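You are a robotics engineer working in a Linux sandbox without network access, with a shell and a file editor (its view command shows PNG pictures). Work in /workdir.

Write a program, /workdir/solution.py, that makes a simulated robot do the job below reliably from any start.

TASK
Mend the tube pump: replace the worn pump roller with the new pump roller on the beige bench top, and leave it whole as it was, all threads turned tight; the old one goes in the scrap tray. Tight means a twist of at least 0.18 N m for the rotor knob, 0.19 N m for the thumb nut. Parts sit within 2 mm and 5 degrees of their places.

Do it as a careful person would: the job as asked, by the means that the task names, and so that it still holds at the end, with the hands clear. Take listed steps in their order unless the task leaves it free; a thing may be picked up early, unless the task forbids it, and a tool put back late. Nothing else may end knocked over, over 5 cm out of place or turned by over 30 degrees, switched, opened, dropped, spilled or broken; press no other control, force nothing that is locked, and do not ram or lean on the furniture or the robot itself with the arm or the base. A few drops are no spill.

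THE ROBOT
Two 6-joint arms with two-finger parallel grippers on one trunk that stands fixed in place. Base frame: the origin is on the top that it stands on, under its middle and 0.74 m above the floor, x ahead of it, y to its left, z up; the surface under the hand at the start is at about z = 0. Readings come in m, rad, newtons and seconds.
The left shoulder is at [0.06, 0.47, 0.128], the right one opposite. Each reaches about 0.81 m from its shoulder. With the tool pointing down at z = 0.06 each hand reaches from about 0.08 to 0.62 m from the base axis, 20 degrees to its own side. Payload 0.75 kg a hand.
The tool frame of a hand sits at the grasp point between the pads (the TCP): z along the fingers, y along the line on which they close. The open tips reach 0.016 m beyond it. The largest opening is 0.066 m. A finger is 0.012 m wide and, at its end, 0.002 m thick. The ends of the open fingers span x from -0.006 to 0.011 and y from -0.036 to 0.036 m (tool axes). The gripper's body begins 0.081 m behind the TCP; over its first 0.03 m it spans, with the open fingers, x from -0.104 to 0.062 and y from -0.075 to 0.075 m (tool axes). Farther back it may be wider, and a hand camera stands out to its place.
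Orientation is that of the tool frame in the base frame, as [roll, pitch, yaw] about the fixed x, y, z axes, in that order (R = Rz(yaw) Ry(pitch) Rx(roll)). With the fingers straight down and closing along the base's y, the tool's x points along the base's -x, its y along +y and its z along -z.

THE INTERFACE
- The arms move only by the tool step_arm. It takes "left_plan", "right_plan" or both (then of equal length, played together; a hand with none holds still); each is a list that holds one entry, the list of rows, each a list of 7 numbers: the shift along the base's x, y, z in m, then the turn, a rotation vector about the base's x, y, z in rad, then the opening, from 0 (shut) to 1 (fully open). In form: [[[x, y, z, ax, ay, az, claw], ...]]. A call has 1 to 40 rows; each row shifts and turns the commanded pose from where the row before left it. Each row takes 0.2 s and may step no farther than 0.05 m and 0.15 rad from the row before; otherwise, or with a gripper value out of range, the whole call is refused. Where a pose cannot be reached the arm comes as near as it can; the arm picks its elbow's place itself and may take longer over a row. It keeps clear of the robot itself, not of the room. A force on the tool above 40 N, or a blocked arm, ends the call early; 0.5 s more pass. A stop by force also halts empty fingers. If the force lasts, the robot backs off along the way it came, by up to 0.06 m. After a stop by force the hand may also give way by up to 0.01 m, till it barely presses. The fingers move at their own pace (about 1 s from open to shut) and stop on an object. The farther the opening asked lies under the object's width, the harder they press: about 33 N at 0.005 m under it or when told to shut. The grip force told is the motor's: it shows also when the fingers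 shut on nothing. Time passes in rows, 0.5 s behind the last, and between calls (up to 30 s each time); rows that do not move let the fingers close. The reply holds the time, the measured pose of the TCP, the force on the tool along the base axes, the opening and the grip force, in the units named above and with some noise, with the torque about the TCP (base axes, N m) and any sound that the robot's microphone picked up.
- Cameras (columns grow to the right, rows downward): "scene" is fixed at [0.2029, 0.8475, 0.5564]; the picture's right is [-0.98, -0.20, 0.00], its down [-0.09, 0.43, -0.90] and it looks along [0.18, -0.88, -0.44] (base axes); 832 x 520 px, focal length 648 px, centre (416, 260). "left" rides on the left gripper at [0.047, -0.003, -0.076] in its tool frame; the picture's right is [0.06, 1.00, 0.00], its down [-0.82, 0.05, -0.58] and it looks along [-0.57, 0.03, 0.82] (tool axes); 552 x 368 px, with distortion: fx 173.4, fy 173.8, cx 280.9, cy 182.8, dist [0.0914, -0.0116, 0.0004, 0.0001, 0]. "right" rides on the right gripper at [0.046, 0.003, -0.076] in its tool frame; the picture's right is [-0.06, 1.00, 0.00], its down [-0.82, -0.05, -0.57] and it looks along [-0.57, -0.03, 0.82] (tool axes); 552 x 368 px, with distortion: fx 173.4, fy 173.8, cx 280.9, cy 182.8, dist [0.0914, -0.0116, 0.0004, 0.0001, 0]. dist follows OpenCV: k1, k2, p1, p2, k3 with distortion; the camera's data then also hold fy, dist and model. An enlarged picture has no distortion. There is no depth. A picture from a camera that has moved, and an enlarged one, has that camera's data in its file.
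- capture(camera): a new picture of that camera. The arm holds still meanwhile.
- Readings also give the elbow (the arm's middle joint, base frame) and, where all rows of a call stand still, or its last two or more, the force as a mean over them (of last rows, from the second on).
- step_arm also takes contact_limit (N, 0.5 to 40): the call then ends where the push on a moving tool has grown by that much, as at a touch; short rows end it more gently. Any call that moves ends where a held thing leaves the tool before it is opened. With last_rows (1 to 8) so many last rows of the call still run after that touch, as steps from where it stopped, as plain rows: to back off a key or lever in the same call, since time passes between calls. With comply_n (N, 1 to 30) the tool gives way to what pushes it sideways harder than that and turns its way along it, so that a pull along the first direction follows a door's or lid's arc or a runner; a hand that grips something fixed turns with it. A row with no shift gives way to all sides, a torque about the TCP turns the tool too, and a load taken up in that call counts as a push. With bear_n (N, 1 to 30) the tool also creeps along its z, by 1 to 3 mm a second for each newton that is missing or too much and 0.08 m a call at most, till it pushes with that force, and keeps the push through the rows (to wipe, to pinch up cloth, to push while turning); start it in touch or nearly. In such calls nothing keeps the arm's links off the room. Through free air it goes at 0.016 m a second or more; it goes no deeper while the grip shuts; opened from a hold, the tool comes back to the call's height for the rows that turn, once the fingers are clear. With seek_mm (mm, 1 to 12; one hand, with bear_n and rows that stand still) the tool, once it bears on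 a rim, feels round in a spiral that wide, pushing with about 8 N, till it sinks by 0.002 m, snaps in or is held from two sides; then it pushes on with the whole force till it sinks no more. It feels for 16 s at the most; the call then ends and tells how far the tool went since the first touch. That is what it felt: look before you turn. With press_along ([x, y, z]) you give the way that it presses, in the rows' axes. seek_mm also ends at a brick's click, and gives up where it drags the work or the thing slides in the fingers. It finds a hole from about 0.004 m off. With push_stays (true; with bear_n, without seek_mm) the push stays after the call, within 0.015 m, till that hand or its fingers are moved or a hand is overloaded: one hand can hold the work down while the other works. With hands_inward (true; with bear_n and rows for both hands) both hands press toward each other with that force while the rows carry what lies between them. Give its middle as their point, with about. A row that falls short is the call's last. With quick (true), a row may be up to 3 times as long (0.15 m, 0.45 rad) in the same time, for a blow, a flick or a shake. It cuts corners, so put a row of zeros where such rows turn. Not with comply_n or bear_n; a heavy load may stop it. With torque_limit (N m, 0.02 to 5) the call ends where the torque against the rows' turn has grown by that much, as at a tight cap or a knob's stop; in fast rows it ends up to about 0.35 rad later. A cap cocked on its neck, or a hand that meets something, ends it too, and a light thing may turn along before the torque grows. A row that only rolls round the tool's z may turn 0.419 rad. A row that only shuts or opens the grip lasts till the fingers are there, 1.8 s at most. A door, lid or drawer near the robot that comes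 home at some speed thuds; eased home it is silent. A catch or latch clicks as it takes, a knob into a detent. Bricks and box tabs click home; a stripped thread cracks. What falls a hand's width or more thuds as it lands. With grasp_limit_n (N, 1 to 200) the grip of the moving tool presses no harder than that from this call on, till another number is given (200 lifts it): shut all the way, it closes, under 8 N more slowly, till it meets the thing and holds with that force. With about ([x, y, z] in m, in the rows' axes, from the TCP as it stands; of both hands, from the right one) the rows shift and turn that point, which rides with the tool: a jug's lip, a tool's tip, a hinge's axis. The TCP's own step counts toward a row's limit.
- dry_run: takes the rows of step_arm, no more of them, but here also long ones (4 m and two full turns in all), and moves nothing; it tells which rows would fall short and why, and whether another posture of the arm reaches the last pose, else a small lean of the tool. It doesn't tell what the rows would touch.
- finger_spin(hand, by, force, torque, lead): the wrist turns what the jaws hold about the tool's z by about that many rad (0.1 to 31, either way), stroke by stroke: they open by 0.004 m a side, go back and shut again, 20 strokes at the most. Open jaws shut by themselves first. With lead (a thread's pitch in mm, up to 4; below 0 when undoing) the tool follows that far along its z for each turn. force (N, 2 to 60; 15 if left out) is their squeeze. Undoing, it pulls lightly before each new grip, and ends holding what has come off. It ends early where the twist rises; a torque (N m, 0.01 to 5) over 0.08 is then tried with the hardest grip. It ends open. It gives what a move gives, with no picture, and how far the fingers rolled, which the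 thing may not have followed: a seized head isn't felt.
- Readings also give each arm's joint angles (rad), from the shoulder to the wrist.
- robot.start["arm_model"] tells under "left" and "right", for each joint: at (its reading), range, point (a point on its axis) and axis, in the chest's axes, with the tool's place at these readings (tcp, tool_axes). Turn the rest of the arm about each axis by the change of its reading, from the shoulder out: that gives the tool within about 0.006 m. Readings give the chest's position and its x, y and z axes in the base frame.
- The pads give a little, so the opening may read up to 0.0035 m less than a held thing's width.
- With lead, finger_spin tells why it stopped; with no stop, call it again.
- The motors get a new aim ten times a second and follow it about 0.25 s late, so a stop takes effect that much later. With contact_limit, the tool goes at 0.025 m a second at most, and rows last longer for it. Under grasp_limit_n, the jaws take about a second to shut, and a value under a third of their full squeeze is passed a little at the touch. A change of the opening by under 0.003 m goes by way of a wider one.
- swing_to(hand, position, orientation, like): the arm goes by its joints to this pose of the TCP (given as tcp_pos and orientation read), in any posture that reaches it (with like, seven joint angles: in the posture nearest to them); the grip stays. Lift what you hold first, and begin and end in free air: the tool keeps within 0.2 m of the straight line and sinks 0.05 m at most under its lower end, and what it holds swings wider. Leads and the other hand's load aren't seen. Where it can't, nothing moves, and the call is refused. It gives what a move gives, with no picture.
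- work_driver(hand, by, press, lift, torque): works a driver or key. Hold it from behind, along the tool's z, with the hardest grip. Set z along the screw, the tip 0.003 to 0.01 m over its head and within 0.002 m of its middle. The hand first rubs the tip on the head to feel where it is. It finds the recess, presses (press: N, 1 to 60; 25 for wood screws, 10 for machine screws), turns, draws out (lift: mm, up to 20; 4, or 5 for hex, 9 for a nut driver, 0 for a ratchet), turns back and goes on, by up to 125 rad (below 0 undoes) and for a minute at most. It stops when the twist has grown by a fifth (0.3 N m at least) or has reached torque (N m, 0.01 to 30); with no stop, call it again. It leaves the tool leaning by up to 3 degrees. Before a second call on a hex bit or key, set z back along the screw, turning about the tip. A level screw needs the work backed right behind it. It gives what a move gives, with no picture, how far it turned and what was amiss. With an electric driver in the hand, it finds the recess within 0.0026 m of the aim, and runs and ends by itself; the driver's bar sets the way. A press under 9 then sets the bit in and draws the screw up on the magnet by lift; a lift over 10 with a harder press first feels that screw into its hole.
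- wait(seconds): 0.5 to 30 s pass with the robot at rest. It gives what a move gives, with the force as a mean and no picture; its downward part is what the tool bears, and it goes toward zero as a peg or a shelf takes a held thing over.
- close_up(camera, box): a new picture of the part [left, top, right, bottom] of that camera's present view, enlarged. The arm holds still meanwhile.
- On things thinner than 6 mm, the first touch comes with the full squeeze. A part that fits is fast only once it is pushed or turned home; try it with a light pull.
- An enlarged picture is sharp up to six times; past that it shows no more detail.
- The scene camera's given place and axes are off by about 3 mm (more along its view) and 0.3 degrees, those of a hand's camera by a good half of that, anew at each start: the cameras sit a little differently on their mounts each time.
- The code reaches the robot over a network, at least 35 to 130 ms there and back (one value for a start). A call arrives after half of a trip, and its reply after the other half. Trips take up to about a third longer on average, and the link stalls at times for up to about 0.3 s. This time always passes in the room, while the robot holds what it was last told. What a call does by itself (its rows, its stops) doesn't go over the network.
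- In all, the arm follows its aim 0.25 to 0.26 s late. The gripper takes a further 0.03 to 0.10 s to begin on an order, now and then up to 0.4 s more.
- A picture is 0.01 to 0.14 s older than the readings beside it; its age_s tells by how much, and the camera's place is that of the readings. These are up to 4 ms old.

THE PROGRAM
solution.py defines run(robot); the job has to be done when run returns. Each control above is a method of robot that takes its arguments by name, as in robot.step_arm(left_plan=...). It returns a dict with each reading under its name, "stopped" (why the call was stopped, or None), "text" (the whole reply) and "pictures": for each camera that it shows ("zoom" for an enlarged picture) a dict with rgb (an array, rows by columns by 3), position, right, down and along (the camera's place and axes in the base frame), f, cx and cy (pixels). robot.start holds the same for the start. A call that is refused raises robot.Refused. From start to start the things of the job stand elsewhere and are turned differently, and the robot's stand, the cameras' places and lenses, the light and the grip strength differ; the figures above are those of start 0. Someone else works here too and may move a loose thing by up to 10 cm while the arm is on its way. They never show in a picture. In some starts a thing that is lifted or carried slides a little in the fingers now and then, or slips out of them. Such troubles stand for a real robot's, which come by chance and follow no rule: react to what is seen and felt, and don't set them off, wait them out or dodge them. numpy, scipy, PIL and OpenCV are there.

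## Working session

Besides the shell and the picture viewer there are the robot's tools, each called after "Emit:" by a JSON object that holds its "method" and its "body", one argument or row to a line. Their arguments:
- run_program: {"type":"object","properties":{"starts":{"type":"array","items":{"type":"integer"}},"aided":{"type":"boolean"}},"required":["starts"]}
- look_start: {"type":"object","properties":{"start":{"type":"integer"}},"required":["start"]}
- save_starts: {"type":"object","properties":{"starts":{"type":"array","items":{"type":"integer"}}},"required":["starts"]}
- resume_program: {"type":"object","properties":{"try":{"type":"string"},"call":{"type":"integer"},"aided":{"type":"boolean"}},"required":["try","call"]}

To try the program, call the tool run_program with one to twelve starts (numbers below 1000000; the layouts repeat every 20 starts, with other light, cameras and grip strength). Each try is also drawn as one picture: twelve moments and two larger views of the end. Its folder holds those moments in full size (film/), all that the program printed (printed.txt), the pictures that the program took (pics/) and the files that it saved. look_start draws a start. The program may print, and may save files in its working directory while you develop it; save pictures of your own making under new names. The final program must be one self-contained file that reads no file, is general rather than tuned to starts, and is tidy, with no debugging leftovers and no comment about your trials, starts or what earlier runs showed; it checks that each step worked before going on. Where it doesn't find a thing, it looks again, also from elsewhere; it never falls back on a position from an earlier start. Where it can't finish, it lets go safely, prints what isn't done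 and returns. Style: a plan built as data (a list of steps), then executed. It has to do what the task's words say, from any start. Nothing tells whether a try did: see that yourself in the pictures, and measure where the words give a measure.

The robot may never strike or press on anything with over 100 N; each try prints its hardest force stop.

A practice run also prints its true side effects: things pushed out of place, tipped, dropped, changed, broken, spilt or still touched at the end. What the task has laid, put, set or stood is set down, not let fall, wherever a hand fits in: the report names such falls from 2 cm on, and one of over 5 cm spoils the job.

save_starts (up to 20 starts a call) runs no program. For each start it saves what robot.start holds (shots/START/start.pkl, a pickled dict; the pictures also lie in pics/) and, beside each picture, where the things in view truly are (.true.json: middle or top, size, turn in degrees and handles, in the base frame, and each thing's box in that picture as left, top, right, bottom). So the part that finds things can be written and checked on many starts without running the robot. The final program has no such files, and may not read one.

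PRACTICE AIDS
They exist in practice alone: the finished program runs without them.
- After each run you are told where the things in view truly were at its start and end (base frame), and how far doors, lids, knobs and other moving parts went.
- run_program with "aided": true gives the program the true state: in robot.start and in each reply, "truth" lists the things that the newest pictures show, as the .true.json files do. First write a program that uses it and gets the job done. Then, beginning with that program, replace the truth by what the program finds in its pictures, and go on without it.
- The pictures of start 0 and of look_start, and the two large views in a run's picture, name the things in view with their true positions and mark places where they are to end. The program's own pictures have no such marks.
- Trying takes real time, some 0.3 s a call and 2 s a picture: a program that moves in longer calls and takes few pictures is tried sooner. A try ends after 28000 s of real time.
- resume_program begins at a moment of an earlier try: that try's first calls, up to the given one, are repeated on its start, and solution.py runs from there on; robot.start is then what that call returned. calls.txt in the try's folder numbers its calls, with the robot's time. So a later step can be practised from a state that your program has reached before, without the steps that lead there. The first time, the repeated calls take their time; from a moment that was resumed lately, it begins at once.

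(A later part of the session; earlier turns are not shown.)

```bash
cd /workdir; cat dev/p3_arm.py dev/p4_bench.py
```

```text
# ---------------------------------------------------------------- the arms

JOINTS = [0, 1, 3, 4, 5, 6]
WIDEST = 0.066
WRIST = 0.2
REACH = 0.598
FULL_STROKE = 2.85    # how far the last joint is rolled, either way


def camera_of(picture):
    pose = frame(picture["position"])
    pose[:3, :3] = Rotation.from_matrix(np.array([picture[k] for k in ("right", "down", "along")]).T).as_matrix()
    return pose


class Arm:
    """One arm with its camera. Poses are true ones: the readings, corrected by what the camera saw."""

    def __init__(self, robot, readings, side):
        self.robot, self.readings, self.side = robot, readings, side
        model, chest = robot.start["arm_model"][side], np.array(robot.start["chest position"])
        self.rest, self.limits = np.array(model["at"])[JOINTS], np.array(model["range"])[JOINTS]
        self.axes = np.array(model["axis"])[JOINTS]
        self.axes /= norm(self.axes, axis=1, keepdims=True)
        self.pivots = np.array(model["point"])[JOINTS] + chest
        self.rest_pose = frame(np.array(model["tcp"]) + chest)
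        self.rest_pose[:3, :3] = Rotation.from_matrix(np.array(model["tool_axes"]).T).as_matrix()
        self.shoulder = self.pivots[1]
        self.lens = {k: v for k, v in robot.start["pictures"][side].items() if k != "rgb"}
        self.size = robot.start["pictures"][side]["rgb"].shape[1::-1]
        self.given_mount = inv(self.read_pose) @ camera_of(self.lens)
        self.mount, self.trued = self.given_mount, False
        self.offsets = np.zeros(6)
        self.gains = np.ones(3)
        self.claw = 1.0
        self.roll_axis, self.anchored = -UP, False
        self.dead_ends = []
        self.winding = np.sign(self.axes[5] @ self.rest_pose[:3, 2])
        self.sign = np.sign(self.shoulder[1])
        self.home = pointing_down((0.15, self.sign * 0.35, 0.32))

    # -- readings and kinematics

    def reading(self, name):
        return np.array(self.readings[f"{self.side}_{name}"])

    @property
    def joints(self):
        return self.reading("joint angles")[JOINTS]

    @property
    def wound(self):
        """The angle of the last joint, counted the way that drives a thread in."""
        return self.winding * self.joints[5]

    @property
    def gap(self):
        return float(self.reading("finger_gap"))

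    @property
    def force(self):
        return self.reading("ft_force")

    @property
    def twist(self):
        """The torque with which the hand drives a thread in."""
        return -float(self.reading("torque") @ self.read_pose[:3, 2])

    @property
    def read_pose(self):
        pose = frame(self.reading("tcp_pos"))
        pose[:3, :3] = Rotation.from_euler("xyz", self.reading("orientation")).as_matrix()
        return pose

    @property
    def pose(self):
        return self.correction(self.joints, self.offsets) @ self.read_pose

    def correction(self, joints, offsets):
        return self.forward(joints + offsets)[0] @ inv(self.forward(joints)[0])

    def forward(self, joints):
        """Tool pose and Jacobian at these joint angles."""
        carried, axes, pivots = np.eye(4), [], []
        for axis, pivot, angle in zip(self.axes, self.pivots, joints - self.rest):
            axes.append(carried[:3, :3] @ axis)
            pivots.append(apply(carried, pivot))
            turn = frame(turn=axis * angle)
            turn[:3, 3] = pivot - turn[:3, :3] @ pivot
            carried = carried @ turn
        pose = carried @ self.rest_pose
        return pose, np.c_[np.cross(axes, pose[:3, 3] - np.array(pivots)), axes].T

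    def solve(self, pose):
        """Joint readings at which the tool truly has this pose, or None. The last joint's limits are not heeded."""
        joints = self.rest.copy()
        for _ in range(40 if self.stretch(pose) < REACH + 0.004 else 0):
            now, jacobian = self.forward(joints)
            error = np.concatenate(between(now, pose))
            if norm(error) < 2e-5:
                joints = wrapped(joints - self.offsets)
                inside = (joints > self.limits[:, 0] + 0.08) & (joints < self.limits[:, 1] - 0.08)
                return joints if inside[:5].all() else None
            step = jacobian.T @ np.linalg.solve(jacobian @ jacobian.T + 1e-5 * np.eye(6), error)
            joints += step / max(1, abs(step).max() / 0.5)
        return None

    def stretch(self, pose):
        return norm(apply(pose, (0, 0, -WRIST)) - self.shoulder)

    def within_reach(self, pose, point=(0, 0, 0)):
        """The pose, leant about `point` of the tool toward the shoulder as far as the arm needs to reach it."""
        pivot, leant = frame(apply(pose, point)), pose
        for _ in range(150):
            if self.stretch(leant) < REACH and self.solve(leant) is not None:
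                return leant
            hinge = np.cross(self.shoulder - leant[:3, 3], leant[:3, 2])
            leant = pivot @ frame(turn=0.005 * hinge / norm(hinge)) @ inv(pivot) @ leant
        raise Trouble(f"the {self.side} arm cannot reach {pose[:3, 3].round(3)}")

    # -- moving

    def call(self, control, **arguments):
        reply = getattr(self.robot, control)(**arguments)
        self.readings.update({k: v for k, v in reply.items() if k.startswith(("left_", "right_"))})
        return reply

    def rows(self, shift, turn=(0, 0, 0), pace=0.045):
        count = int(max(1, np.ceil(norm(shift) / pace), np.ceil(norm(turn) / 0.145)))
        return [[*(np.r_[shift, turn] / count).tolist(), self.claw]] * count

    def play(self, rows, **options):
        """Run rows, also those after one that falls short, and keep track of the commanded roll axis.

        False if a twist ended them early.
        """
        for _ in range(len(rows) // 40 + 8):
            reply = self.call("step_arm", **{f"{self.side}_plan": [rows[:40]]}, **options)
            short = re.search(r"out of reach.*?row (\d+)", reply["text"])
            for row in rows[:40]:
                self.roll_axis = frame(turn=row[3:6])[:3, :3] @ self.roll_axis
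            if short or reply["stopped"]:
                self.roll_axis, self.anchored = self.read_pose[:3, 2], False
            if reply["stopped"]:
                if "torque" in reply["stopped"]:
                    return False
                if "left the tool" not in reply["stopped"]:
                    self.dead_ends.append(self.pose)
                raise Trouble(f"the {self.side} arm stopped: {reply['stopped']}")
            rows = rows[int(short[1]) if short else 40:]
            if not rows:
                return True
        raise Trouble(f"the {self.side} arm cannot go that way")

    def anchor(self):
        """In free air, command the present pose outright, so that the commanded roll axis is known exactly."""
        if not self.anchored:
            sag = 0.03 * (norm(self.pose[:2, 3] - self.shoulder[:2]) - 0.2)
            pose = self.read_pose @ inv(self.pose) @ self.within_reach(shifted(self.pose, UP * sag))
            with contextlib.suppress(self.robot.Refused):
                self.call("swing_to", hand=self.side, position=pose[:3, 3].tolist(), like=self.reading("joint angles").tolist(),
                          orientation=Rotation.from_matrix(pose[:3, :3]).as_euler("xyz").tolist())
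                self.roll_axis, self.anchored = pose[:3, 2], True

    def roll(self, angle, pace=0.41, rise=0.0, **options):
        """Turn the last joint alone; a positive angle drives a thread in."""
        count = int(max(1, np.ceil(abs(angle) / pace)))
        return self.play([[0, 0, rise / count, *(self.roll_axis * angle / count).tolist(), self.claw]] * count, **options)

    def roll_to(self, wound, **options):
        return self.roll(wound - self.wound, **options)

    def nudge(self, shift, turn=(0, 0, 0), pace=0.02, **options):
        return self.play(self.rows(shift, turn, pace), **options)

    def travel(self, *goals, pace=0.03, **options):
        """Along straight lines through these poses, rolling the way that the wrist allows."""
        route = [self.joints]
        for goal in goals:
            start, end = route[-1], self.solve(self.within_reach(goal))
            if abs(wrapped(end[5] - start[5])) < 0.45:
                end[5] = start[5] + wrapped(end[5] - start[5])
            end[5] = np.clip(end[5], -FULL_STROKE - 0.05, FULL_STROKE + 0.05)
            origin = self.forward(start + self.offsets)[0]
            shift, turn = between(origin, goal)
            count = int(max(norm(shift) / pace, norm(turn) / 0.135, abs(end - start)[5] / 0.2)) + 1
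            for share in np.arange(1, count + 1) / count:
                guess = start + share * (end - start)
                pose = self.forward(guess + self.offsets)[0]
                pose[:3, 3] = origin[:3, 3] + share * shift
                route.append(self.solve(self.within_reach(pose)))
        poses = [self.forward(joints)[0] for joints in route]
        return self.play([row for pair in zip(poses, poses[1:]) for row in self.rows(*between(*pair))], **options)

    def rise(self, height):
        """Go straight up by this much, making up for what the joints swallow."""
        level = self.pose[2, 3] + height
        for _ in range(3):
            if self.pose[2, 3] < level - 0.003:
                self.travel(at_height(self.pose, level), pace=0.01)

    def rock(self):
        """Sway the tool a little along and about each axis, to ease a jam."""
        ways = np.diag([0.003, 0.003, 0, 0.025, 0.025, 0.06])[[0, 1, 3, 4, 5]]
        self.play([[*(sign * way).tolist(), self.claw] for way in ways for sign in (1, 0, -1, -1, 0, 1)])

    def correction_step(self, pose, point):
        """Shift and turn that bring `point` of the tool to where it is at this pose.

        The last millimetres sideways are made by tipping the wrist, whose steps are finer than the arm's.
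        """
        now, pose = self.pose, self.within_reach(pose, point)
        miss, turn = apply(pose, point) - apply(now, point), between(now, pose)[1]
        lever = apply(now, point) - apply(now, (0, 0, -WRIST))
        tip = np.cross(lever, miss * (1, 1, 0)) / (lever @ lever) * (norm(miss[:2]) > 0.00025)
        if norm((turn - tip)[:2]) > 0.022 or now[2, 2] > -0.9:
            return between(now, pose)
        return UP * (miss - np.cross(tip, lever))[2] + np.cross(tip, now[:3, 2] * WRIST), tip + UP * turn[2]

    def settle(self, pose, point=(0, 0, 0), slack=0.0006, slack_z=0.003, slack_yaw=0.05, tries=7):
        """Correct the command until `point` of the tool is where it is at this pose, unless something is in the way.

        The arm rises and sinks in jerks, so its height is corrected only in part, and only where it has to be.
        Returns what is still missing.
        """
        pose, owed = self.within_reach(pose, point), np.zeros(3)
        for attempt in range(tries + 1):
            now = self.pose
            miss, turn = apply(pose, point) - apply(now, point), between(now, pose)[1]
            level = abs(miss[2]) < slack_z
            if level and norm(miss[:2]) < slack and norm(turn[:2]) < 0.028 and abs(turn[2]) < slack_yaw:
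                break
            if norm(owed) > 0.006 and norm(self.force) > 10:
                self.nudge(-owed)
                break
            if attempt < tries:
                shift, turn = self.correction_step(shifted(pose, -UP * miss[2] * (1 if level else 0.3)), point)
                self.nudge(shift, turn)
                owed += shift - between(now, self.pose)[0]
        if norm(miss) > 0.012:
            self.dead_ends.append(pose)
            raise Trouble(f"the {self.side} hand is held up")
        return miss

    def set_gap(self, gap, **options):
        self.claw = float(np.clip(gap / WIDEST, 0, 1))
        return self.nudge((0, 0, 0), **options)

    # -- looking

    def raw_pixels(self, points):
        local = apply(inv(self.pose @ self.mount), points)
        flat = np.clip(local[:, :2] / np.maximum(local[:, 2:], 0.01), -1.6, 1.6)
        square = np.sum(flat ** 2, axis=1, keepdims=True)
        k1, k2 = self.lens.get("dist", (0, 0))[:2]
        return flat * (1 + k1 * square + k2 * square ** 2) * self.lens["f"] + (self.lens["cx"], self.lens["cy"])

    def shoot(self, points=None, margin=12):
        """A picture enlarged to just hold these points, or of the whole view, with the readings that go with it."""
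        size = np.array(self.size)
        low, high = np.zeros(2), size
        if points is not None:
            pixels = np.clip(self.raw_pixels(points), 0, size)
            span = size * np.clip(np.max((np.ptp(pixels, axis=0) + 2 * margin) / size), 1 / 5, 1)
            low = np.clip((pixels.min(0) + pixels.max(0) - span) / 2, 0, size - span)
            high = low + span
        reply = self.call("close_up", camera=self.side, box=[int(round(v)) for v in (*low, *high)])
        return reply["pictures"]["zoom"], self.joints, self.gap

    def develop(self, shot):
        """The view that a shot gives with the present calibration."""
        picture, joints, gap = shot
        read_pose = camera_of(picture) @ inv(self.given_mount)
        tool = self.correction(joints, self.offsets) @ read_pose
        view = View(picture, tool @ self.mount, self.gains)
        view.tool, view.read_pose, view.joints = tool, read_pose, joints
        for side in (-1, 1):
            view.hide(apply(tool, (np.vstack([FINGER_TIP, FINGER_BACK]) + (0, gap / 2, 0)) * (1, side, 1)))
        return view

    def look(self, points=None, margin=12):
        return self.develop(self.shoot(points, margin))

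    def calibrate_colours(self, shots):
        """The colour balance, from the beige of the bench."""
        pixels = np.vstack([picture["rgb"][:150:3, ::3].reshape(-1, 3) for picture, _, _ in shots]).astype(float)
        pixels = pixels[pixels.sum(1) > 200]
        for width in (0.035, 0.02):
            self.gains = BENCH_COLOUR / np.median(pixels[off_beige(pixels * self.gains) < width], axis=0)

    def calibrate_mount(self):
        """The camera's place on the hand, from the fingertips in its picture."""
        view = self.look(apply(self.pose, [(0.016, -0.045, 0.016), (-0.012, 0.045, 0)]))
        fit = Fit([view], finger_edges(self.gap), view.tool, [0.004] * 3 + [0] * 3, (30, 20, 10, 5, 3), 40)
        if fit.share > 0.6:
            self.mount = inv(fit.pose) @ view.camera


def calibrate_joints(sightings):
    """Set the arms' joint offsets from sightings (arm, view, fit) of the pump, and return its pose."""
    arms, pump = list({arm: None for arm, _, _ in sightings}), sightings[0][2].pose
    usual = np.radians([1, 1, 1, 3, 3, 3])

    def misfit(values):
        errors = [values[3:] / np.tile(usual, len(arms))]
        for arm, view, fit in sightings:
            offsets = values[3:].reshape(-1, 6)[arms.index(arm)]
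            camera = arm.correction(view.joints, offsets) @ view.read_pose @ arm.mount
            shift, turn = between(camera, upright(values[0], values[1], 0, values[2]) @ inv(fit.pose) @ view.camera)
            errors += [shift / 0.001, turn / 0.004]
        return np.concatenate(errors)

    values = least_squares(misfit, np.r_[pump[:2, 3], heading(pump), np.zeros(6 * len(arms))], loss="soft_l1").x
    if abs(values[3:]).max() > 0.2:
        raise Trouble("the sightings of the pump do not agree")
    for arm, offsets in zip(arms, values[3:].reshape(-1, 6)):
        arm.offsets = offsets
    return upright(values[0], values[1], 0, values[2])


# ---------------------------------------------------------------- the pump, the tray and the bench

CELL = 0.004
CELLS = np.stack(np.meshgrid(np.arange(-0.12, 0.66, CELL), np.arange(-0.52, 0.52, CELL), indexing="ij"), -1)
PLATE = block((-0.064, -0.05, 0.066), (0.064, 0.046, 0.072), 0.002)
CLAMPS = [block((x - 0.0075, -0.048, 0.071), (x + 0.0075, -0.038, 0.089), 0.001) for x in (-0.0315, 0.0315)]
PUMP_PRISMS = [(0, 0, (0.07, 0.065), 0, 0.072), (0, 0, (0, 0), 0.036, 0.085), (0, 0, (0, 0), 0.004, 0.119),
               *[(side * 0.05, 0, (0, 0), 0.006, 0.119) for side in (-1, 1)],
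               *[(side * 0.0315, -0.043, (0.0075, 0.005), 0, 0.089) for side in (-1, 1)]]
PUMP_HULL = np.vstack([block((-0.07, -0.065, 0), (0.07, 0.065, 0.072)), block((-0.063, -0.04, 0.1), (0.063, 0.04, 0.112)),
                       block((-0.063, -0.013, 0.1), (0.063, 0.013, 0.156))])
TRAY_HALF, TRAY_FLOOR, TRAY_RIM = np.array([0.055, 0.04]), 0.004, 0.028


def from_above(view, z):
    """The picture's colours on the bench grid at the level z, and which cells it shows."""
    pixels = view.project(np.dstack([CELLS, np.full(CELLS.shape[:2], z)]))
    return sample(view.rgb, pixels), view.shows(pixels)


def outside(points, pose, half):
    """Signed distance of points from an upright rectangle, seen from above."""
    beyond = abs((points[..., :2] - pose[:2, 3]) @ pose[:2, :2]) - half
    return norm(np.maximum(beyond, 0), axis=-1) + np.minimum(beyond.max(-1), 0)


def clearances(points, prisms):
    """Signed distances of points from each of some upright prisms: pose, half sides, radius of the corners, top."""
    return np.array([np.maximum(outside(points, pose, half) - radius, points[..., 2] - top) for pose, half, radius, top in prisms])


def depth(points, prisms):
    """How deep points lie in the bench or in one of the prisms."""
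    return -np.minimum(points[..., 2], clearances(points, prisms).min(0))


def match_rectangle(evidence, half):
    """The upright pose at which a rectangle has most evidence just inside and least just outside."""
    around = np.stack(np.meshgrid(*[np.arange(-24, 25) * CELL] * 2, indexing="ij"), -1)
    best = (-np.inf, None)
    for yaw in np.radians(np.arange(0, 180, 5)):
        distance = outside(around, upright(0, 0, 0, yaw), half)
        inner, outer = (distance < -0.001) & (distance > -0.014), (distance > 0.002) & (distance < 0.012)
        score = cv2.filter2D(evidence, -1, inner / inner.sum() - outer / outer.sum(), borderType=cv2.BORDER_CONSTANT)
        if score.max() > best[0]:
            best = (score.max(), upright(*CELLS.reshape(-1, 2)[score.argmax()], 0, yaw))
    return best


def pump_edges(view, pose):
    """Edge source for the pump's teal plate and its two white clamps."""
    yield from Silhouette(teal_on_white, PLATE)(view, pose)
    for clamp in CLAMPS:
        yield from Silhouette(white_on_teal, clamp)(view, pose)


def fit_pump(view, guess):
    return Fit([view], pump_edges, guess, [0.003] * 3 + [0.006] * 3, (12, 8, 4, 2), 22)


def find_pump(view):
    """How well the view shows the pump's teal plate, and a fit of the pump each way round."""
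    colours, seen = from_above(view, 0.072)
    blue = (colours[..., 2] - colours[..., 1]) / (colours.sum(-1) + 30) > 0.07
    teal = np.clip(tealness(colours) / 0.08 - 1.0, 0, 1) * ~blue
    match, middle = match_rectangle((teal - 0.5) * seen, (0.064, 0.048))
    fits = [Fit([view], pump_edges, middle @ upright(0, 0, 0, yaw) @ frame((0, 0.002, 0)),
                [0.01] * 3 + [0.05] * 3, (12, 10, 6, 4, 3, 2), 22) for yaw in (0, np.pi)]
    return match, fits


def find_tray(view):
    """How well the view shows the red tray, and its pose."""
    colours, seen = from_above(view, TRAY_RIM - 0.004)
    red = np.clip(redness(colours) / 0.1 - 1.2, 0, 1)
    return match_rectangle((red - 0.5) * seen, TRAY_HALF)


def bare_bench(view):
    """The cells of the bench grid that the view shows to be empty."""
    colours, seen = from_above(view, 0.0)
    return seen & is_beige(colours)
```

```bash
cd /workdir; cat dev/p5_parts.py; cat dev/hook.py dev/x3.py
```

```text
# ---------------------------------------------------------------- the parts

PITCH = 0.001
FALLEN = 0.4          # the tilt from which a part counts as fallen over
FINGERTIPS = (0.003, 0, 0.012)
YAWS = np.radians(np.arange(-180, 180, 15))


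@dataclass
class Kind:
    """What a sort of part looks like, and how it is gripped and fitted. Heights count from its foot."""
    colour: object
    edges: object
    prisms: list          # the room it takes up: half length, half width, radius of the corners, top
    hold: float           # the height at which it is gripped
    pad: tuple            # the point of the tool that meets it there
    width: float          # its width between the pads
    stroke: float         # how far it goes down its pins or its thread
    threaded: bool = False
    two_ended: bool = False
    period: float = 0.0   # the turn after which it fits again; 0 if it is round
    play: float = 0.011   # how much wider than it the fingers may open on the pump
    holes: tuple = ()     # holes that tell how it is turned
    capped: bool = False  # whether it is bright and plain on top, with a dark bore only in its foot
    falls: tuple = ()     # how it may lie on the bench when it has fallen over: its tilt and the height of its foot
    steepest: float = np.pi   # the tilt up to which it can be taken up

    @property
    def radius(self):
        return max(np.hypot(x, y) + radius for x, y, radius, _ in self.prisms)

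    @property
    def height(self):
        return max(top for *_, top in self.prisms)

    def middle(self, pose):
        return apply(pose, UP * self.height / 2)

    def bounds(self, pose, margin=0.0):
        return apply(pose, drum(self.radius + margin, 0, self.height))

    def grip(self, yaw, lean=0.0):
        """The tool's pose in the part's frame; with a steep lean, the part is taken by the fingertips."""
        hold = self.hold - 0.003 * (abs(lean) > 2)
        return pointing_down(UP * hold, yaw, lean) @ frame(-np.array(self.pad if abs(lean) < FALLEN else FINGERTIPS))

    def rest(self, held):
        """How it is set down from this pose in the hand: on its foot, or else on its side or its head."""
        quarters = int((np.pi - tilt(held) + 0.6) / (np.pi / 2))
        lying = frame(UP * (0, self.radius, self.height)[quarters], (0, quarters * np.pi / 2, 0))
        return lying @ upright(0, 0, 0, -np.arctan2(held[2, 1], held[2, 0]))

    def guesses(self, view, place, ground, yaw):
        """The poses in which it may stand or lie where the view shows a blob of it."""
        poses = [upright(*place[:2], ground, yaw + turn) for turn in np.unique(np.arange(-4, 5) / 9 * self.period)]
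        for angle, lift in self.falls:
            lying = frame(UP * lift, (0, angle, 0))
            lying[0, 3] = -self.middle(lying)[0]
            x, y, _ = view.on_level(view.project(place), self.middle(lying)[2])
            poses += [upright(x, y, ground, turn) @ lying for turn in (YAWS[::2] if angle < np.pi else [0])]
        return poses

    def fit_resting(self, view, guess):
        """A fit of it as it rests on the bench, free to slide and to turn about the vertical."""
        base = upright(*self.middle(guess)[:2])
        lie, turning = inv(base) @ guess, 0.1 if tilt(guess) > FALLEN else 0.05 * bool(self.period)
        fit = Fit([view], lambda _, pose: self.edges(view, pose @ lie), base,
                  [0.004, 0.004, 0.001, 0.005, 0.005, turning], (25, 12, 6, 3, 2))
        afloat, fit.pose = abs(fit.pose[2, 3]) > 0.0045, self.turned_to_holes(view, fit.pose @ lie)
        if afloat or fit.count < 20 or view.shows(view.project(self.bounds(fit.pose))).mean() < 0.45:
            fit.share = 0.0
        if self.capped and tilt(guess) < FALLEN and self.shows_bore(view, fit.pose):
            fit.share = 0.0
        return fit

    def shows_bore(self, view, pose):
        middle, rim = (sample(view.rgb, view.project(apply(pose, np.vstack([ring(r, self.height, count=12) for r in radii])))).max(-1)
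                       for radii in ((0.001, 0.002, 0.003, 0.004), (0.006, 0.008, 0.01)))
        return middle.min() < 0.65 * np.median(rim)

    def search(self, views, points, obstacles, rivals, rng, count=30000):
        """The pose, near one of these points and turned anyhow, in which the views show it; None if they don't.

        It is not sunk into the obstacles, nor where one of its rivals, the parts that look like it, has its middle.
        """
        evidence, skin = [Evidence(view, self.edges, self.colour) for view in views], rng.choice(np.vstack(self.edges.bodies), 16)

        def poses_at(places, turns):
            poses = np.tile(np.eye(4), (len(places), 1, 1))
            poses[:, :3, :3], poses[:, :3, 3] = turns.as_matrix(), places - turns.apply(UP * self.hold)
            return poses

        def score(places, turns, blur):
            poses = poses_at(places, turns)
            sunk = np.clip(depth(skin @ poses[:, :3, :3].swapaxes(1, 2) + poses[:, None, :3, 3], obstacles) / 0.005 - 1, 0, 1)
            middles = places + turns.apply(UP * (self.height / 2 - self.hold))
            barred = np.any(norm(middles[:, None] - rivals, axis=-1) < 0.014, axis=1) | (poses[:, 2, 2] < np.cos(self.steepest))
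            straight = 0.12 * self.capped * poses[:, 2, 2] ** 30
            return np.mean([one.likeness(poses, blur) for one in evidence], axis=0) + straight - sunk.mean(1) - barred

        odds = (np.mean([one.vote(points) for one in evidence], axis=0) + 0.05) ** 4 * (depth(points, obstacles) < 0.006)
        angles = rng.uniform((0, np.cos(self.steepest), 0), (2 * np.pi, 1, 2 * np.pi), (count, 3))
        angles[:, 1] = np.arccos(angles[:, 1])
        best, place, turn = climb(score, rng.choice(points, count, p=odds / odds.sum()), Rotation.from_euler("ZYZ", angles),
                                  0.004 + self.radius / 8, rng)
        fit = Fit(views, self.edges, poses_at(place[None], turn)[0], [0.003] * 3 + [0.1] * 3, (6, 4, 3, 2))
        if best < 0.4 or fit.share < 0.4:
            return None
        if self.capped and abs(fit.pose[2, 2]) > 0.9:
            ways = sorted([fit.pose, fit.pose @ frame(UP * 2 * self.hold, (0, np.pi, 0))], key=tilt)
            return ways[int(sum(self.shows_bore(view, ways[0]) for view in views) > 1)]
        return self.turned_to_holes(max(views, key=lambda view: apply(inv(fit.pose), view.camera[:3, 3])[2]), fit.pose)

    def fit_held(self, view, guess):
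        """A fit of it in the fingers, where it may have slid, swung or turned; a small change counts as likelier."""
        freedom = [0.003, 0.003, 0.002, 0.03, 0.03, 0.03 * bool(self.period)]
        fits = [Fit([view], self.edges, guess, freedom, (5, 3, 2))]
        if fits[0].share < 0.8:
            pads = view.tool @ frame(self.pad)
            turns = [(0, swing, 0) for swing in (0, -0.1, 0.1, -0.2, 0.2)] + [(0, 0, -0.08), (0, 0, 0.08)] * bool(self.period)
            fits += [Fit([view], self.edges, pads @ frame(turn=turn) @ inv(pads) @ guess, freedom, (25, 12, 6, 3, 2)) for turn in turns]
        fit = max(fits, key=lambda fit: fit.share + 0.03 * (fit is fits[0]) - 0.5 * norm(between(guess, fit.pose)[1][:2]))
        return Fit([view], self.edges, self.turned_to_holes(view, fit.pose), freedom, (5, 3, 2))

    def turned_to_holes(self, view, pose):
        """The pose, turned about its axis to where the rims of the holes stand out most."""
        def contrast(turned):
            inner, outer = (view.project(apply(turned, np.vstack([ring(radius + side, top, x, y, 24) for radius, top, x, y in self.holes])))
                            for side in (-0.0007, 0.0007))
            seen = view.shows(inner) & view.shows(outer)
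            return np.sum(np.minimum(norm(sample(view.rgb, inner) - sample(view.rgb, outer), axis=1), 25) * seen) / (seen.sum() + 8)

        if not self.holes:
            return pose
        return max((pose @ upright(0, 0, 0, turn) for turn in np.linspace(-0.5, 0.5, 121) * self.period), key=contrast)


GUARD_PLATE = np.vstack([drum(0.011, 0, 0.005, 0, x, y) for x in (-0.051, 0.051) for y in (-0.029, 0.029)])
GUARD_HOLES = [(0.004, 0.005, x, 0) for x in (-0.05, 0.05)]
DISC_HOLES = [(0.0035, 0.005, x, y) for x, y in ((0, -0.0185), (-0.016, 0.00925), (0.016, 0.00925))]
ROLLER_BODY = drum(0.009, 0, 0.022, 0.0005)

NUT = Kind(is_black, Silhouette(dark, drum(0.0065, 0, 0.033, 0.0005), drum(0.01295, 0.032, 0.044, 0.0007)),
           prisms=[(0, 0, 0.013, 0.044)], hold=0.038, pad=(0, 0, 0.002), width=0.0256, stroke=0.007,
           threaded=True, falls=[(1.375, 0.0064), (np.pi, 0.044)])
KNOB = Kind(is_orange, Silhouette(orange, drum(0.0066, 0, 0.009), drum(0.0139, 0.008, 0.02, 0.0005)),
            prisms=[(0, 0, 0.014, 0.02)], hold=0.014, pad=(0, 0, 0.008), width=0.028, stroke=0.007,
            threaded=True, play=0.02, capped=True, falls=[(0.83, 0.0049), (np.pi / 2, 0.014), (np.pi, 0.02)])
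GUARD = Kind(is_tinted, Silhouette(hazy, GUARD_PLATE, holes=GUARD_HOLES),
             prisms=[(0.062, 0.04, 0, 0.005), (0, 0, 0.021, 0.034)], hold=0.018, pad=(0.003, 0, 0.009), width=0.042,
             stroke=0.012, period=np.pi, steepest=1.15)
DISC = Kind(is_black, Silhouette(dark, drum(0.027, 0, 0.005, 0.001), holes=DISC_HOLES),
            prisms=[(0, 0, 0.027, 0.005), (0, 0, 0.011, 0.013)], hold=0.0075, pad=(0.003, 0, 0.0135), width=0.022,
            stroke=0.02, period=2 * np.pi / 3, holes=DISC_HOLES, falls=[(np.pi, 0.013)], steepest=1.15)
DISC_BY_RIM = replace(DISC, hold=0.0055, pad=FINGERTIPS, width=0.054, play=0.012)
ROLLER = Kind(is_white, Silhouette(white, ROLLER_BODY),
              prisms=[(0, 0, 0.009, 0.022)], hold=0.015, pad=FINGERTIPS, width=0.018, stroke=0.027,
              two_ended=True, falls=[(np.pi / 2, 0.009)])
WORN_ROLLER = replace(ROLLER, colour=is_brown, edges=Silhouette(brown, ROLLER_BODY))


@dataclass(eq=False)
class Part:
    name: str
    kind: Kind
    seat: np.ndarray          # its pose on the pump
    place: str = "seat"       # seat, bench, astray (lying on or against something), hand, tray or lost
    pose: np.ndarray = None   # its pose off the pump; in the hand, in the tool's frame
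    proud: float = 0.0        # how far it stands above its seat
    dropped: bool = False     # whether it has slipped from the fingers

    @property
    def fallen(self):
        return self.place in ("bench", "astray") and tilt(self.pose) > FALLEN

    @property
    def untidy(self):
        return self.fallen or self.place == "astray"


def hand_points(gap):
    """Points on the underside of a hand (fingers, rail, camera, rear housing and wrist), in the tool's frame."""
    points = []
    for z, low, high, thick in ((0.016, -0.002, 0.008, 0.002), (0.007, -0.005, 0.009, 0.007), (-0.002, -0.008, 0.011, 0.012),
                                (-0.02, -0.015, 0.016, 0.022), (-0.04, -0.025, 0.025, 0.028), (-0.06, -0.025, 0.025, 0.03)):
        points += [(x, side * (gap / 2 + y), z) for x in (low, high) for y in np.linspace(0, thick, 4) for side in (-1, 1)]
    for low, high, half, z in ((-0.03, 0.03, 0.075, -0.077), (0.03, 0.068, 0.022, -0.07), (-0.115, -0.03, 0.026, -0.098),
                               (-0.12, -0.1, 0.026, -0.118), (-0.125, -0.1, 0.026, -0.14)):
        points += [(x, y, z) for x in np.arange(low, high + 0.003, 0.0095) for y in np.linspace(-half, half, int(half / 0.005))]
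    return np.vstack([points] + [ring(0.05, z, count=12) for z in (-0.13, -0.17, -0.21, -0.25)])


def blobs(view, kind):
    """Points above the bench at which the view shows a patch of a kind's colour and size."""
    colours = cv2.GaussianBlur(view.rgb, (0, 0), view.focal / 400)
    mask = cv2.morphologyEx((kind.colour(colours) & (view.hidden == 0)).astype(np.uint8), cv2.MORPH_OPEN, np.ones((3, 3)))
    count, labels, stats, middles = cv2.connectedComponentsWithStats(mask)
    places = []
    for label in range(1, count):
        place = view.on_level(middles[label], 0.9 * kind.prisms[0][-1])
        if norm(place - view.camera[:3, 3]) < 0.6:
            size = stats[label, cv2.CC_STAT_AREA] / max(view.cover(kind.bounds(upright(*place[:2]))).sum(), 1)
            if 0.15 < size < 1.5:
                inner, outer = (cv2.dilate((labels == label).astype(np.uint8), np.ones((k, k))) for k in (7, 15))
                around = colours[(outer > inner) & (view.hidden == 0)]
                if np.sum((off_beige(around) < 0.022) | is_red(around)) > 0.45 * len(around):
                    places.append(place)
    return places

# ======== dev only ========
import pickle, os, time
np.set_printoptions(suppress=True, linewidth=200, precision=4)
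CAP=[1500,8000]
class Spy:
    def __init__(s, robot, n=0): s._r=robot; s.start=robot.start; s.Refused=robot.Refused; s.n=n; s.log=[]; s.truth=robot.start.get('truth'); s.t0=time.time()
    def __getattr__(s, name):
        def f(**k):
            if s.n>CAP[0] or time.time()-s.t0>CAP[1]: raise RuntimeError('dev cap')
            t0=time.time(); r=getattr(s._r,name)(**k); s.n+=1; r['wall']=time.time()-t0; s.t=r.get('t',getattr(s,'__dict__').get('t',0))
            if r.get('truth'): s.truth=r['truth']
            if name=='step_arm' and (extra(r) or r['stopped']): print('   !',s.n,r['stopped'],extra(r))
            s.log.append((s.n,name,k,{a:b for a,b in r.items() if a!='pictures'})); return r
        return f
def mm(v): return np.round(np.array(v)*1000,1).tolist()
def dg(v): return np.round(np.degrees(v),1).tolist()
def show(T): return f'{mm(T[:3,3])} tilt {dg(T[:2,2])} yaw {dg(heading(T))}'
def extra(r): return ' | '.join(l for l in r['text'].split('\n') if not l.startswith(('left_','right_','left joints allow','right joints allow','chest','t:','stops so far')))
def state(name,obj,robot):
    G=globals()
    class P(pickle.Pickler):
        def persistent_id(s,o):
            if o is robot: return 'robot'
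            if isinstance(o,Kind): return next(k for k in G if G[k] is o)
            n=getattr(o,'__name__',None)
            if isinstance(n,str) and G.get(n) is o and getattr(o,'__module__','')==__name__: return n
    P(open(f'state_{name}.pkl','wb')).dump((robot.n,obj)); print('STATE',name,'call',robot.n)
def restore(path,robot):
    G=globals()
    class U(pickle.Unpickler):
        def persistent_load(s,i): return robot if i=='robot' else G[i]
    robot.n,obj=U(open(path,'rb')).load(); return obj
VIEWS=[]; FITS=[]
_shoot=Arm.shoot
def _spy_shoot(self,*a,**k):
    shot=_shoot(self,*a,**k); v=self.develop(shot); shot[0]['index']=len(VIEWS)
    VIEWS.append(dict(side=self.side,camera=v.camera,tool=v.tool,read_pose=v.read_pose,joints=v.joints,gap=self.gap,gains=self.gains.copy(),f=v.focal,centre=v.centre,n=self.robot.n,truth=self.robot.truth,mount=self.mount,offsets=self.offsets.copy(),pic={a:b for a,b in shot[0].items() if a!='rgb'}))
    return shot
Arm.shoot=_spy_shoot
def overlay(v,source,pose,colour,im=None):
    if im is None: im=cv2.resize(np.clip(v.rgb,0,255).astype(np.uint8),None,fx=2,fy=2,interpolation=cv2.INTER_CUBIC)
    for pts,n,r in source(v,pose):
        for p in (v.project(pts) if len(pts) else []): cv2.circle(im,(int(p[0]*2+1),int(p[1]*2+1)),1,colour,-1)
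    return im
def load_views(run):
    import glob
    out=[]
    for d,f in zip(pickle.load(open(run+'/views.pkl','rb')),sorted(glob.glob(run+'/pics/*_zoom.png'),key=lambda f:int(os.path.basename(f).split('_')[0]))):
        v=View(dict(rgb=cv2.imread(f)[...,::-1],f=d['f'],cx=d['centre'][0]+.5,cy=d['centre'][1]+.5),d['camera'],d['gains'])
        for k in d:
            if k not in('centre',): setattr(v,k,d[k])
        for side in (-1,1): v.hide(apply(v.tool,(np.vstack([FINGER_TIP,FINGER_BACK])+(0,d['gap']/2,0))*(1,side,1)))
        v.file=f; v.shot=(dict(d.get('pic',{}),rgb=cv2.imread(f)[...,::-1]),d['joints'],d['gap']); out.append(v)
    return out
def montage(ims,path,cols=3,scale=1):
    ims=[cv2.resize(np.clip(i,0,255).astype(np.uint8),None,fx=scale,fy=scale,interpolation=cv2.INTER_AREA) for i in ims]
    ims+= [ims[0]*0]*(-len(ims)%cols); cv2.imwrite(path,np.vstack([np.hstack(ims[i:i+cols]) for i in range(0,len(ims),cols)])[...,::-1])
TRUE={'left nut':'thumb nut','right nut':'thumb nut','guard':'pump guard','knob':'rotor knob','disc':'rotor disc','worn roller':'worn pump roller','new roller':'pump roller'}
ROBOT=[None]; DEPTH=[0]
def brief(x):
    if isinstance(x,Part): return x.name
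    if isinstance(x,Arm): return x.side
    if isinstance(x,np.ndarray): return show(x) if x.shape==(4,4) else str(x)
    if isinstance(x,np.floating): return f'{x:.4f}'
    if isinstance(x,tuple): return ' '.join(brief(i) for i in x)
    if isinstance(x,list): return '..'
    if isinstance(x,float): return f'{x:.4f}'
    return str(x)
def trace(cls,name):
    f=getattr(cls,name)
    def g(self,*a,**k):
        r=ROBOT[0]; n=r.n if r else 0; out='?'
        try:
            out=f(self,*a,**k); return out
        except Exception as e: out=f'RAISED {type(e).__name__} {e}'; raise
        finally:
            arm=self if isinstance(self,Arm) else next((x for x in a if isinstance(x,Arm)),None)
            if r: print(f'[{n}-{r.n} t{r.__dict__.get("t",0):.0f}] {name}({" ".join(brief(x) for x in a if isinstance(x,(Part,Arm,str)))})',brief(out) if out is not None else '',*([f'F{arm.force.round(0).tolist()} gap {arm.gap*1000:.1f}'] if arm else []))
    setattr(cls,name,g)
_fit=Fit.__init__
def _spy_fit(self,views,source,pose,*a,**k):
    _fit(self,views,source,pose,*a,**k)
    import sys; who=sys._getframe(1).f_code.co_name
    if ROBOT[0] and who not in('find_pump','<listcomp>','<genexpr>') and VIEWS:
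        d=inv(pose)@self.pose; i=len(VIEWS)-1; VIEWS[-1].setdefault('fits',[]).append((who,pose,self.pose))
        print(f'      v{i} {who} {self.share:.2f}/{self.count} moved {mm(d[:3,3]+d[:3,2]*.11*(who=="fit_pump")-UP*.11*(who=="fit_pump"))} {dg(between(np.eye(4),d)[1])}')
Fit.__init__=_spy_fit

import builtins,traceback
def dev_run(robot,body):
    robot=Spy(robot); ROBOT[0]=robot; out=open('trace.txt','w',buffering=1)
    globals()['print']=lambda *a,**k: builtins.print(*a,**k,file=out)
    try: body(robot)
    except Exception: t=traceback.format_exc(); out.write(t); builtins.print(t[-400:])
    finally: pickle.dump(robot.log,open('log.pkl','wb')); pickle.dump(VIEWS,open('views.pkl','wb'))
for n in 'look_round find sight best_grip parking_spot comes_up unscrew lower touch_down pick set_down insert nip_up is_home stand_up free_hands true_up search close_in tip_over'.split(): trace(Job,n)
for n in ('anchor','rock'): trace(Arm,n) if n=='rock' else None
_turn=Job.turn
def _t(s,arm,part,angle,**k):
    r=_turn(s,arm,part,angle,**k); P=inv(s.pump@part.seat)@arm.pose
    print(f'    turn {arm.side} {angle:.2f} {r} turns {part.proud*1000:.2f} twist {arm.twist:.2f} at {mm(P[:3,3]-UP*part.kind.hold)} F{arm.force.round(0).tolist()} gap {arm.gap*1000:.1f}'); return r
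Job.turn=_t
_tu=Job.true_up
def _u(s,arm,part):
    m=arm.mount; _tu(s,arm,part); print('      mount moved',mm((arm.mount-m)[:3,3]))
Job.true_up=_u
_cl=Job.clutter_at
def _c(s,*a):
    r=_cl(s,*a); print('      clutter',len(r)); return r
Job.clutter_at=_c
_climb=climb
def climb(*a,**k):
    r=_climb(*a,**k); print('      climb',round(r[0],2),mm(r[1])); return r
_vo=Job.views_of
def _vo2(s,place):
    n=len(VIEWS); vs=_vo(s,place)
    for k,v in enumerate(vs): VIEWS[n+k]['camera']=v.camera; VIEWS[n+k]['search']=(place,s.pump.copy(),[(p.name,p.place,s.pose_of(p)) for p in s.parts.values()])
    return vs
Job.views_of=_vo2
_se=Job.search
def _se2(s,part,place):
    r=_se(s,part,place); p=s.pose_of(part); print('SEARCHED',part.name,'views',len(VIEWS),r,part.place,mm(apply(inv(s.pump),part.kind.middle(p))),dg(tilt(p))); return r
Job.search=_se2
def _wrap(verb):
    f=getattr(Job,verb)
    def g(s,*a):
        print('=====',verb,*a); r=f(s,*a); state(verb+'_'+'_'.join(a).replace(' ','_'),s,ROBOT[0]); return r
    setattr(Job,verb,g)
for v in 'look_round take_off scrap put_on tighten'.split(): _wrap(v)
_run=run
def summary():
    L=open('trace.txt').read().split('\n'); builtins.print('calls',ROBOT[0].n,'t',round(ROBOT[0].t),*[l[:110] for l in L if l.startswith(('Trouble','Not done','The pump'))][:8],sep=' | ')
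def body(robot):
    RESUME
def run(robot): dev_run(robot,body); summary()
```

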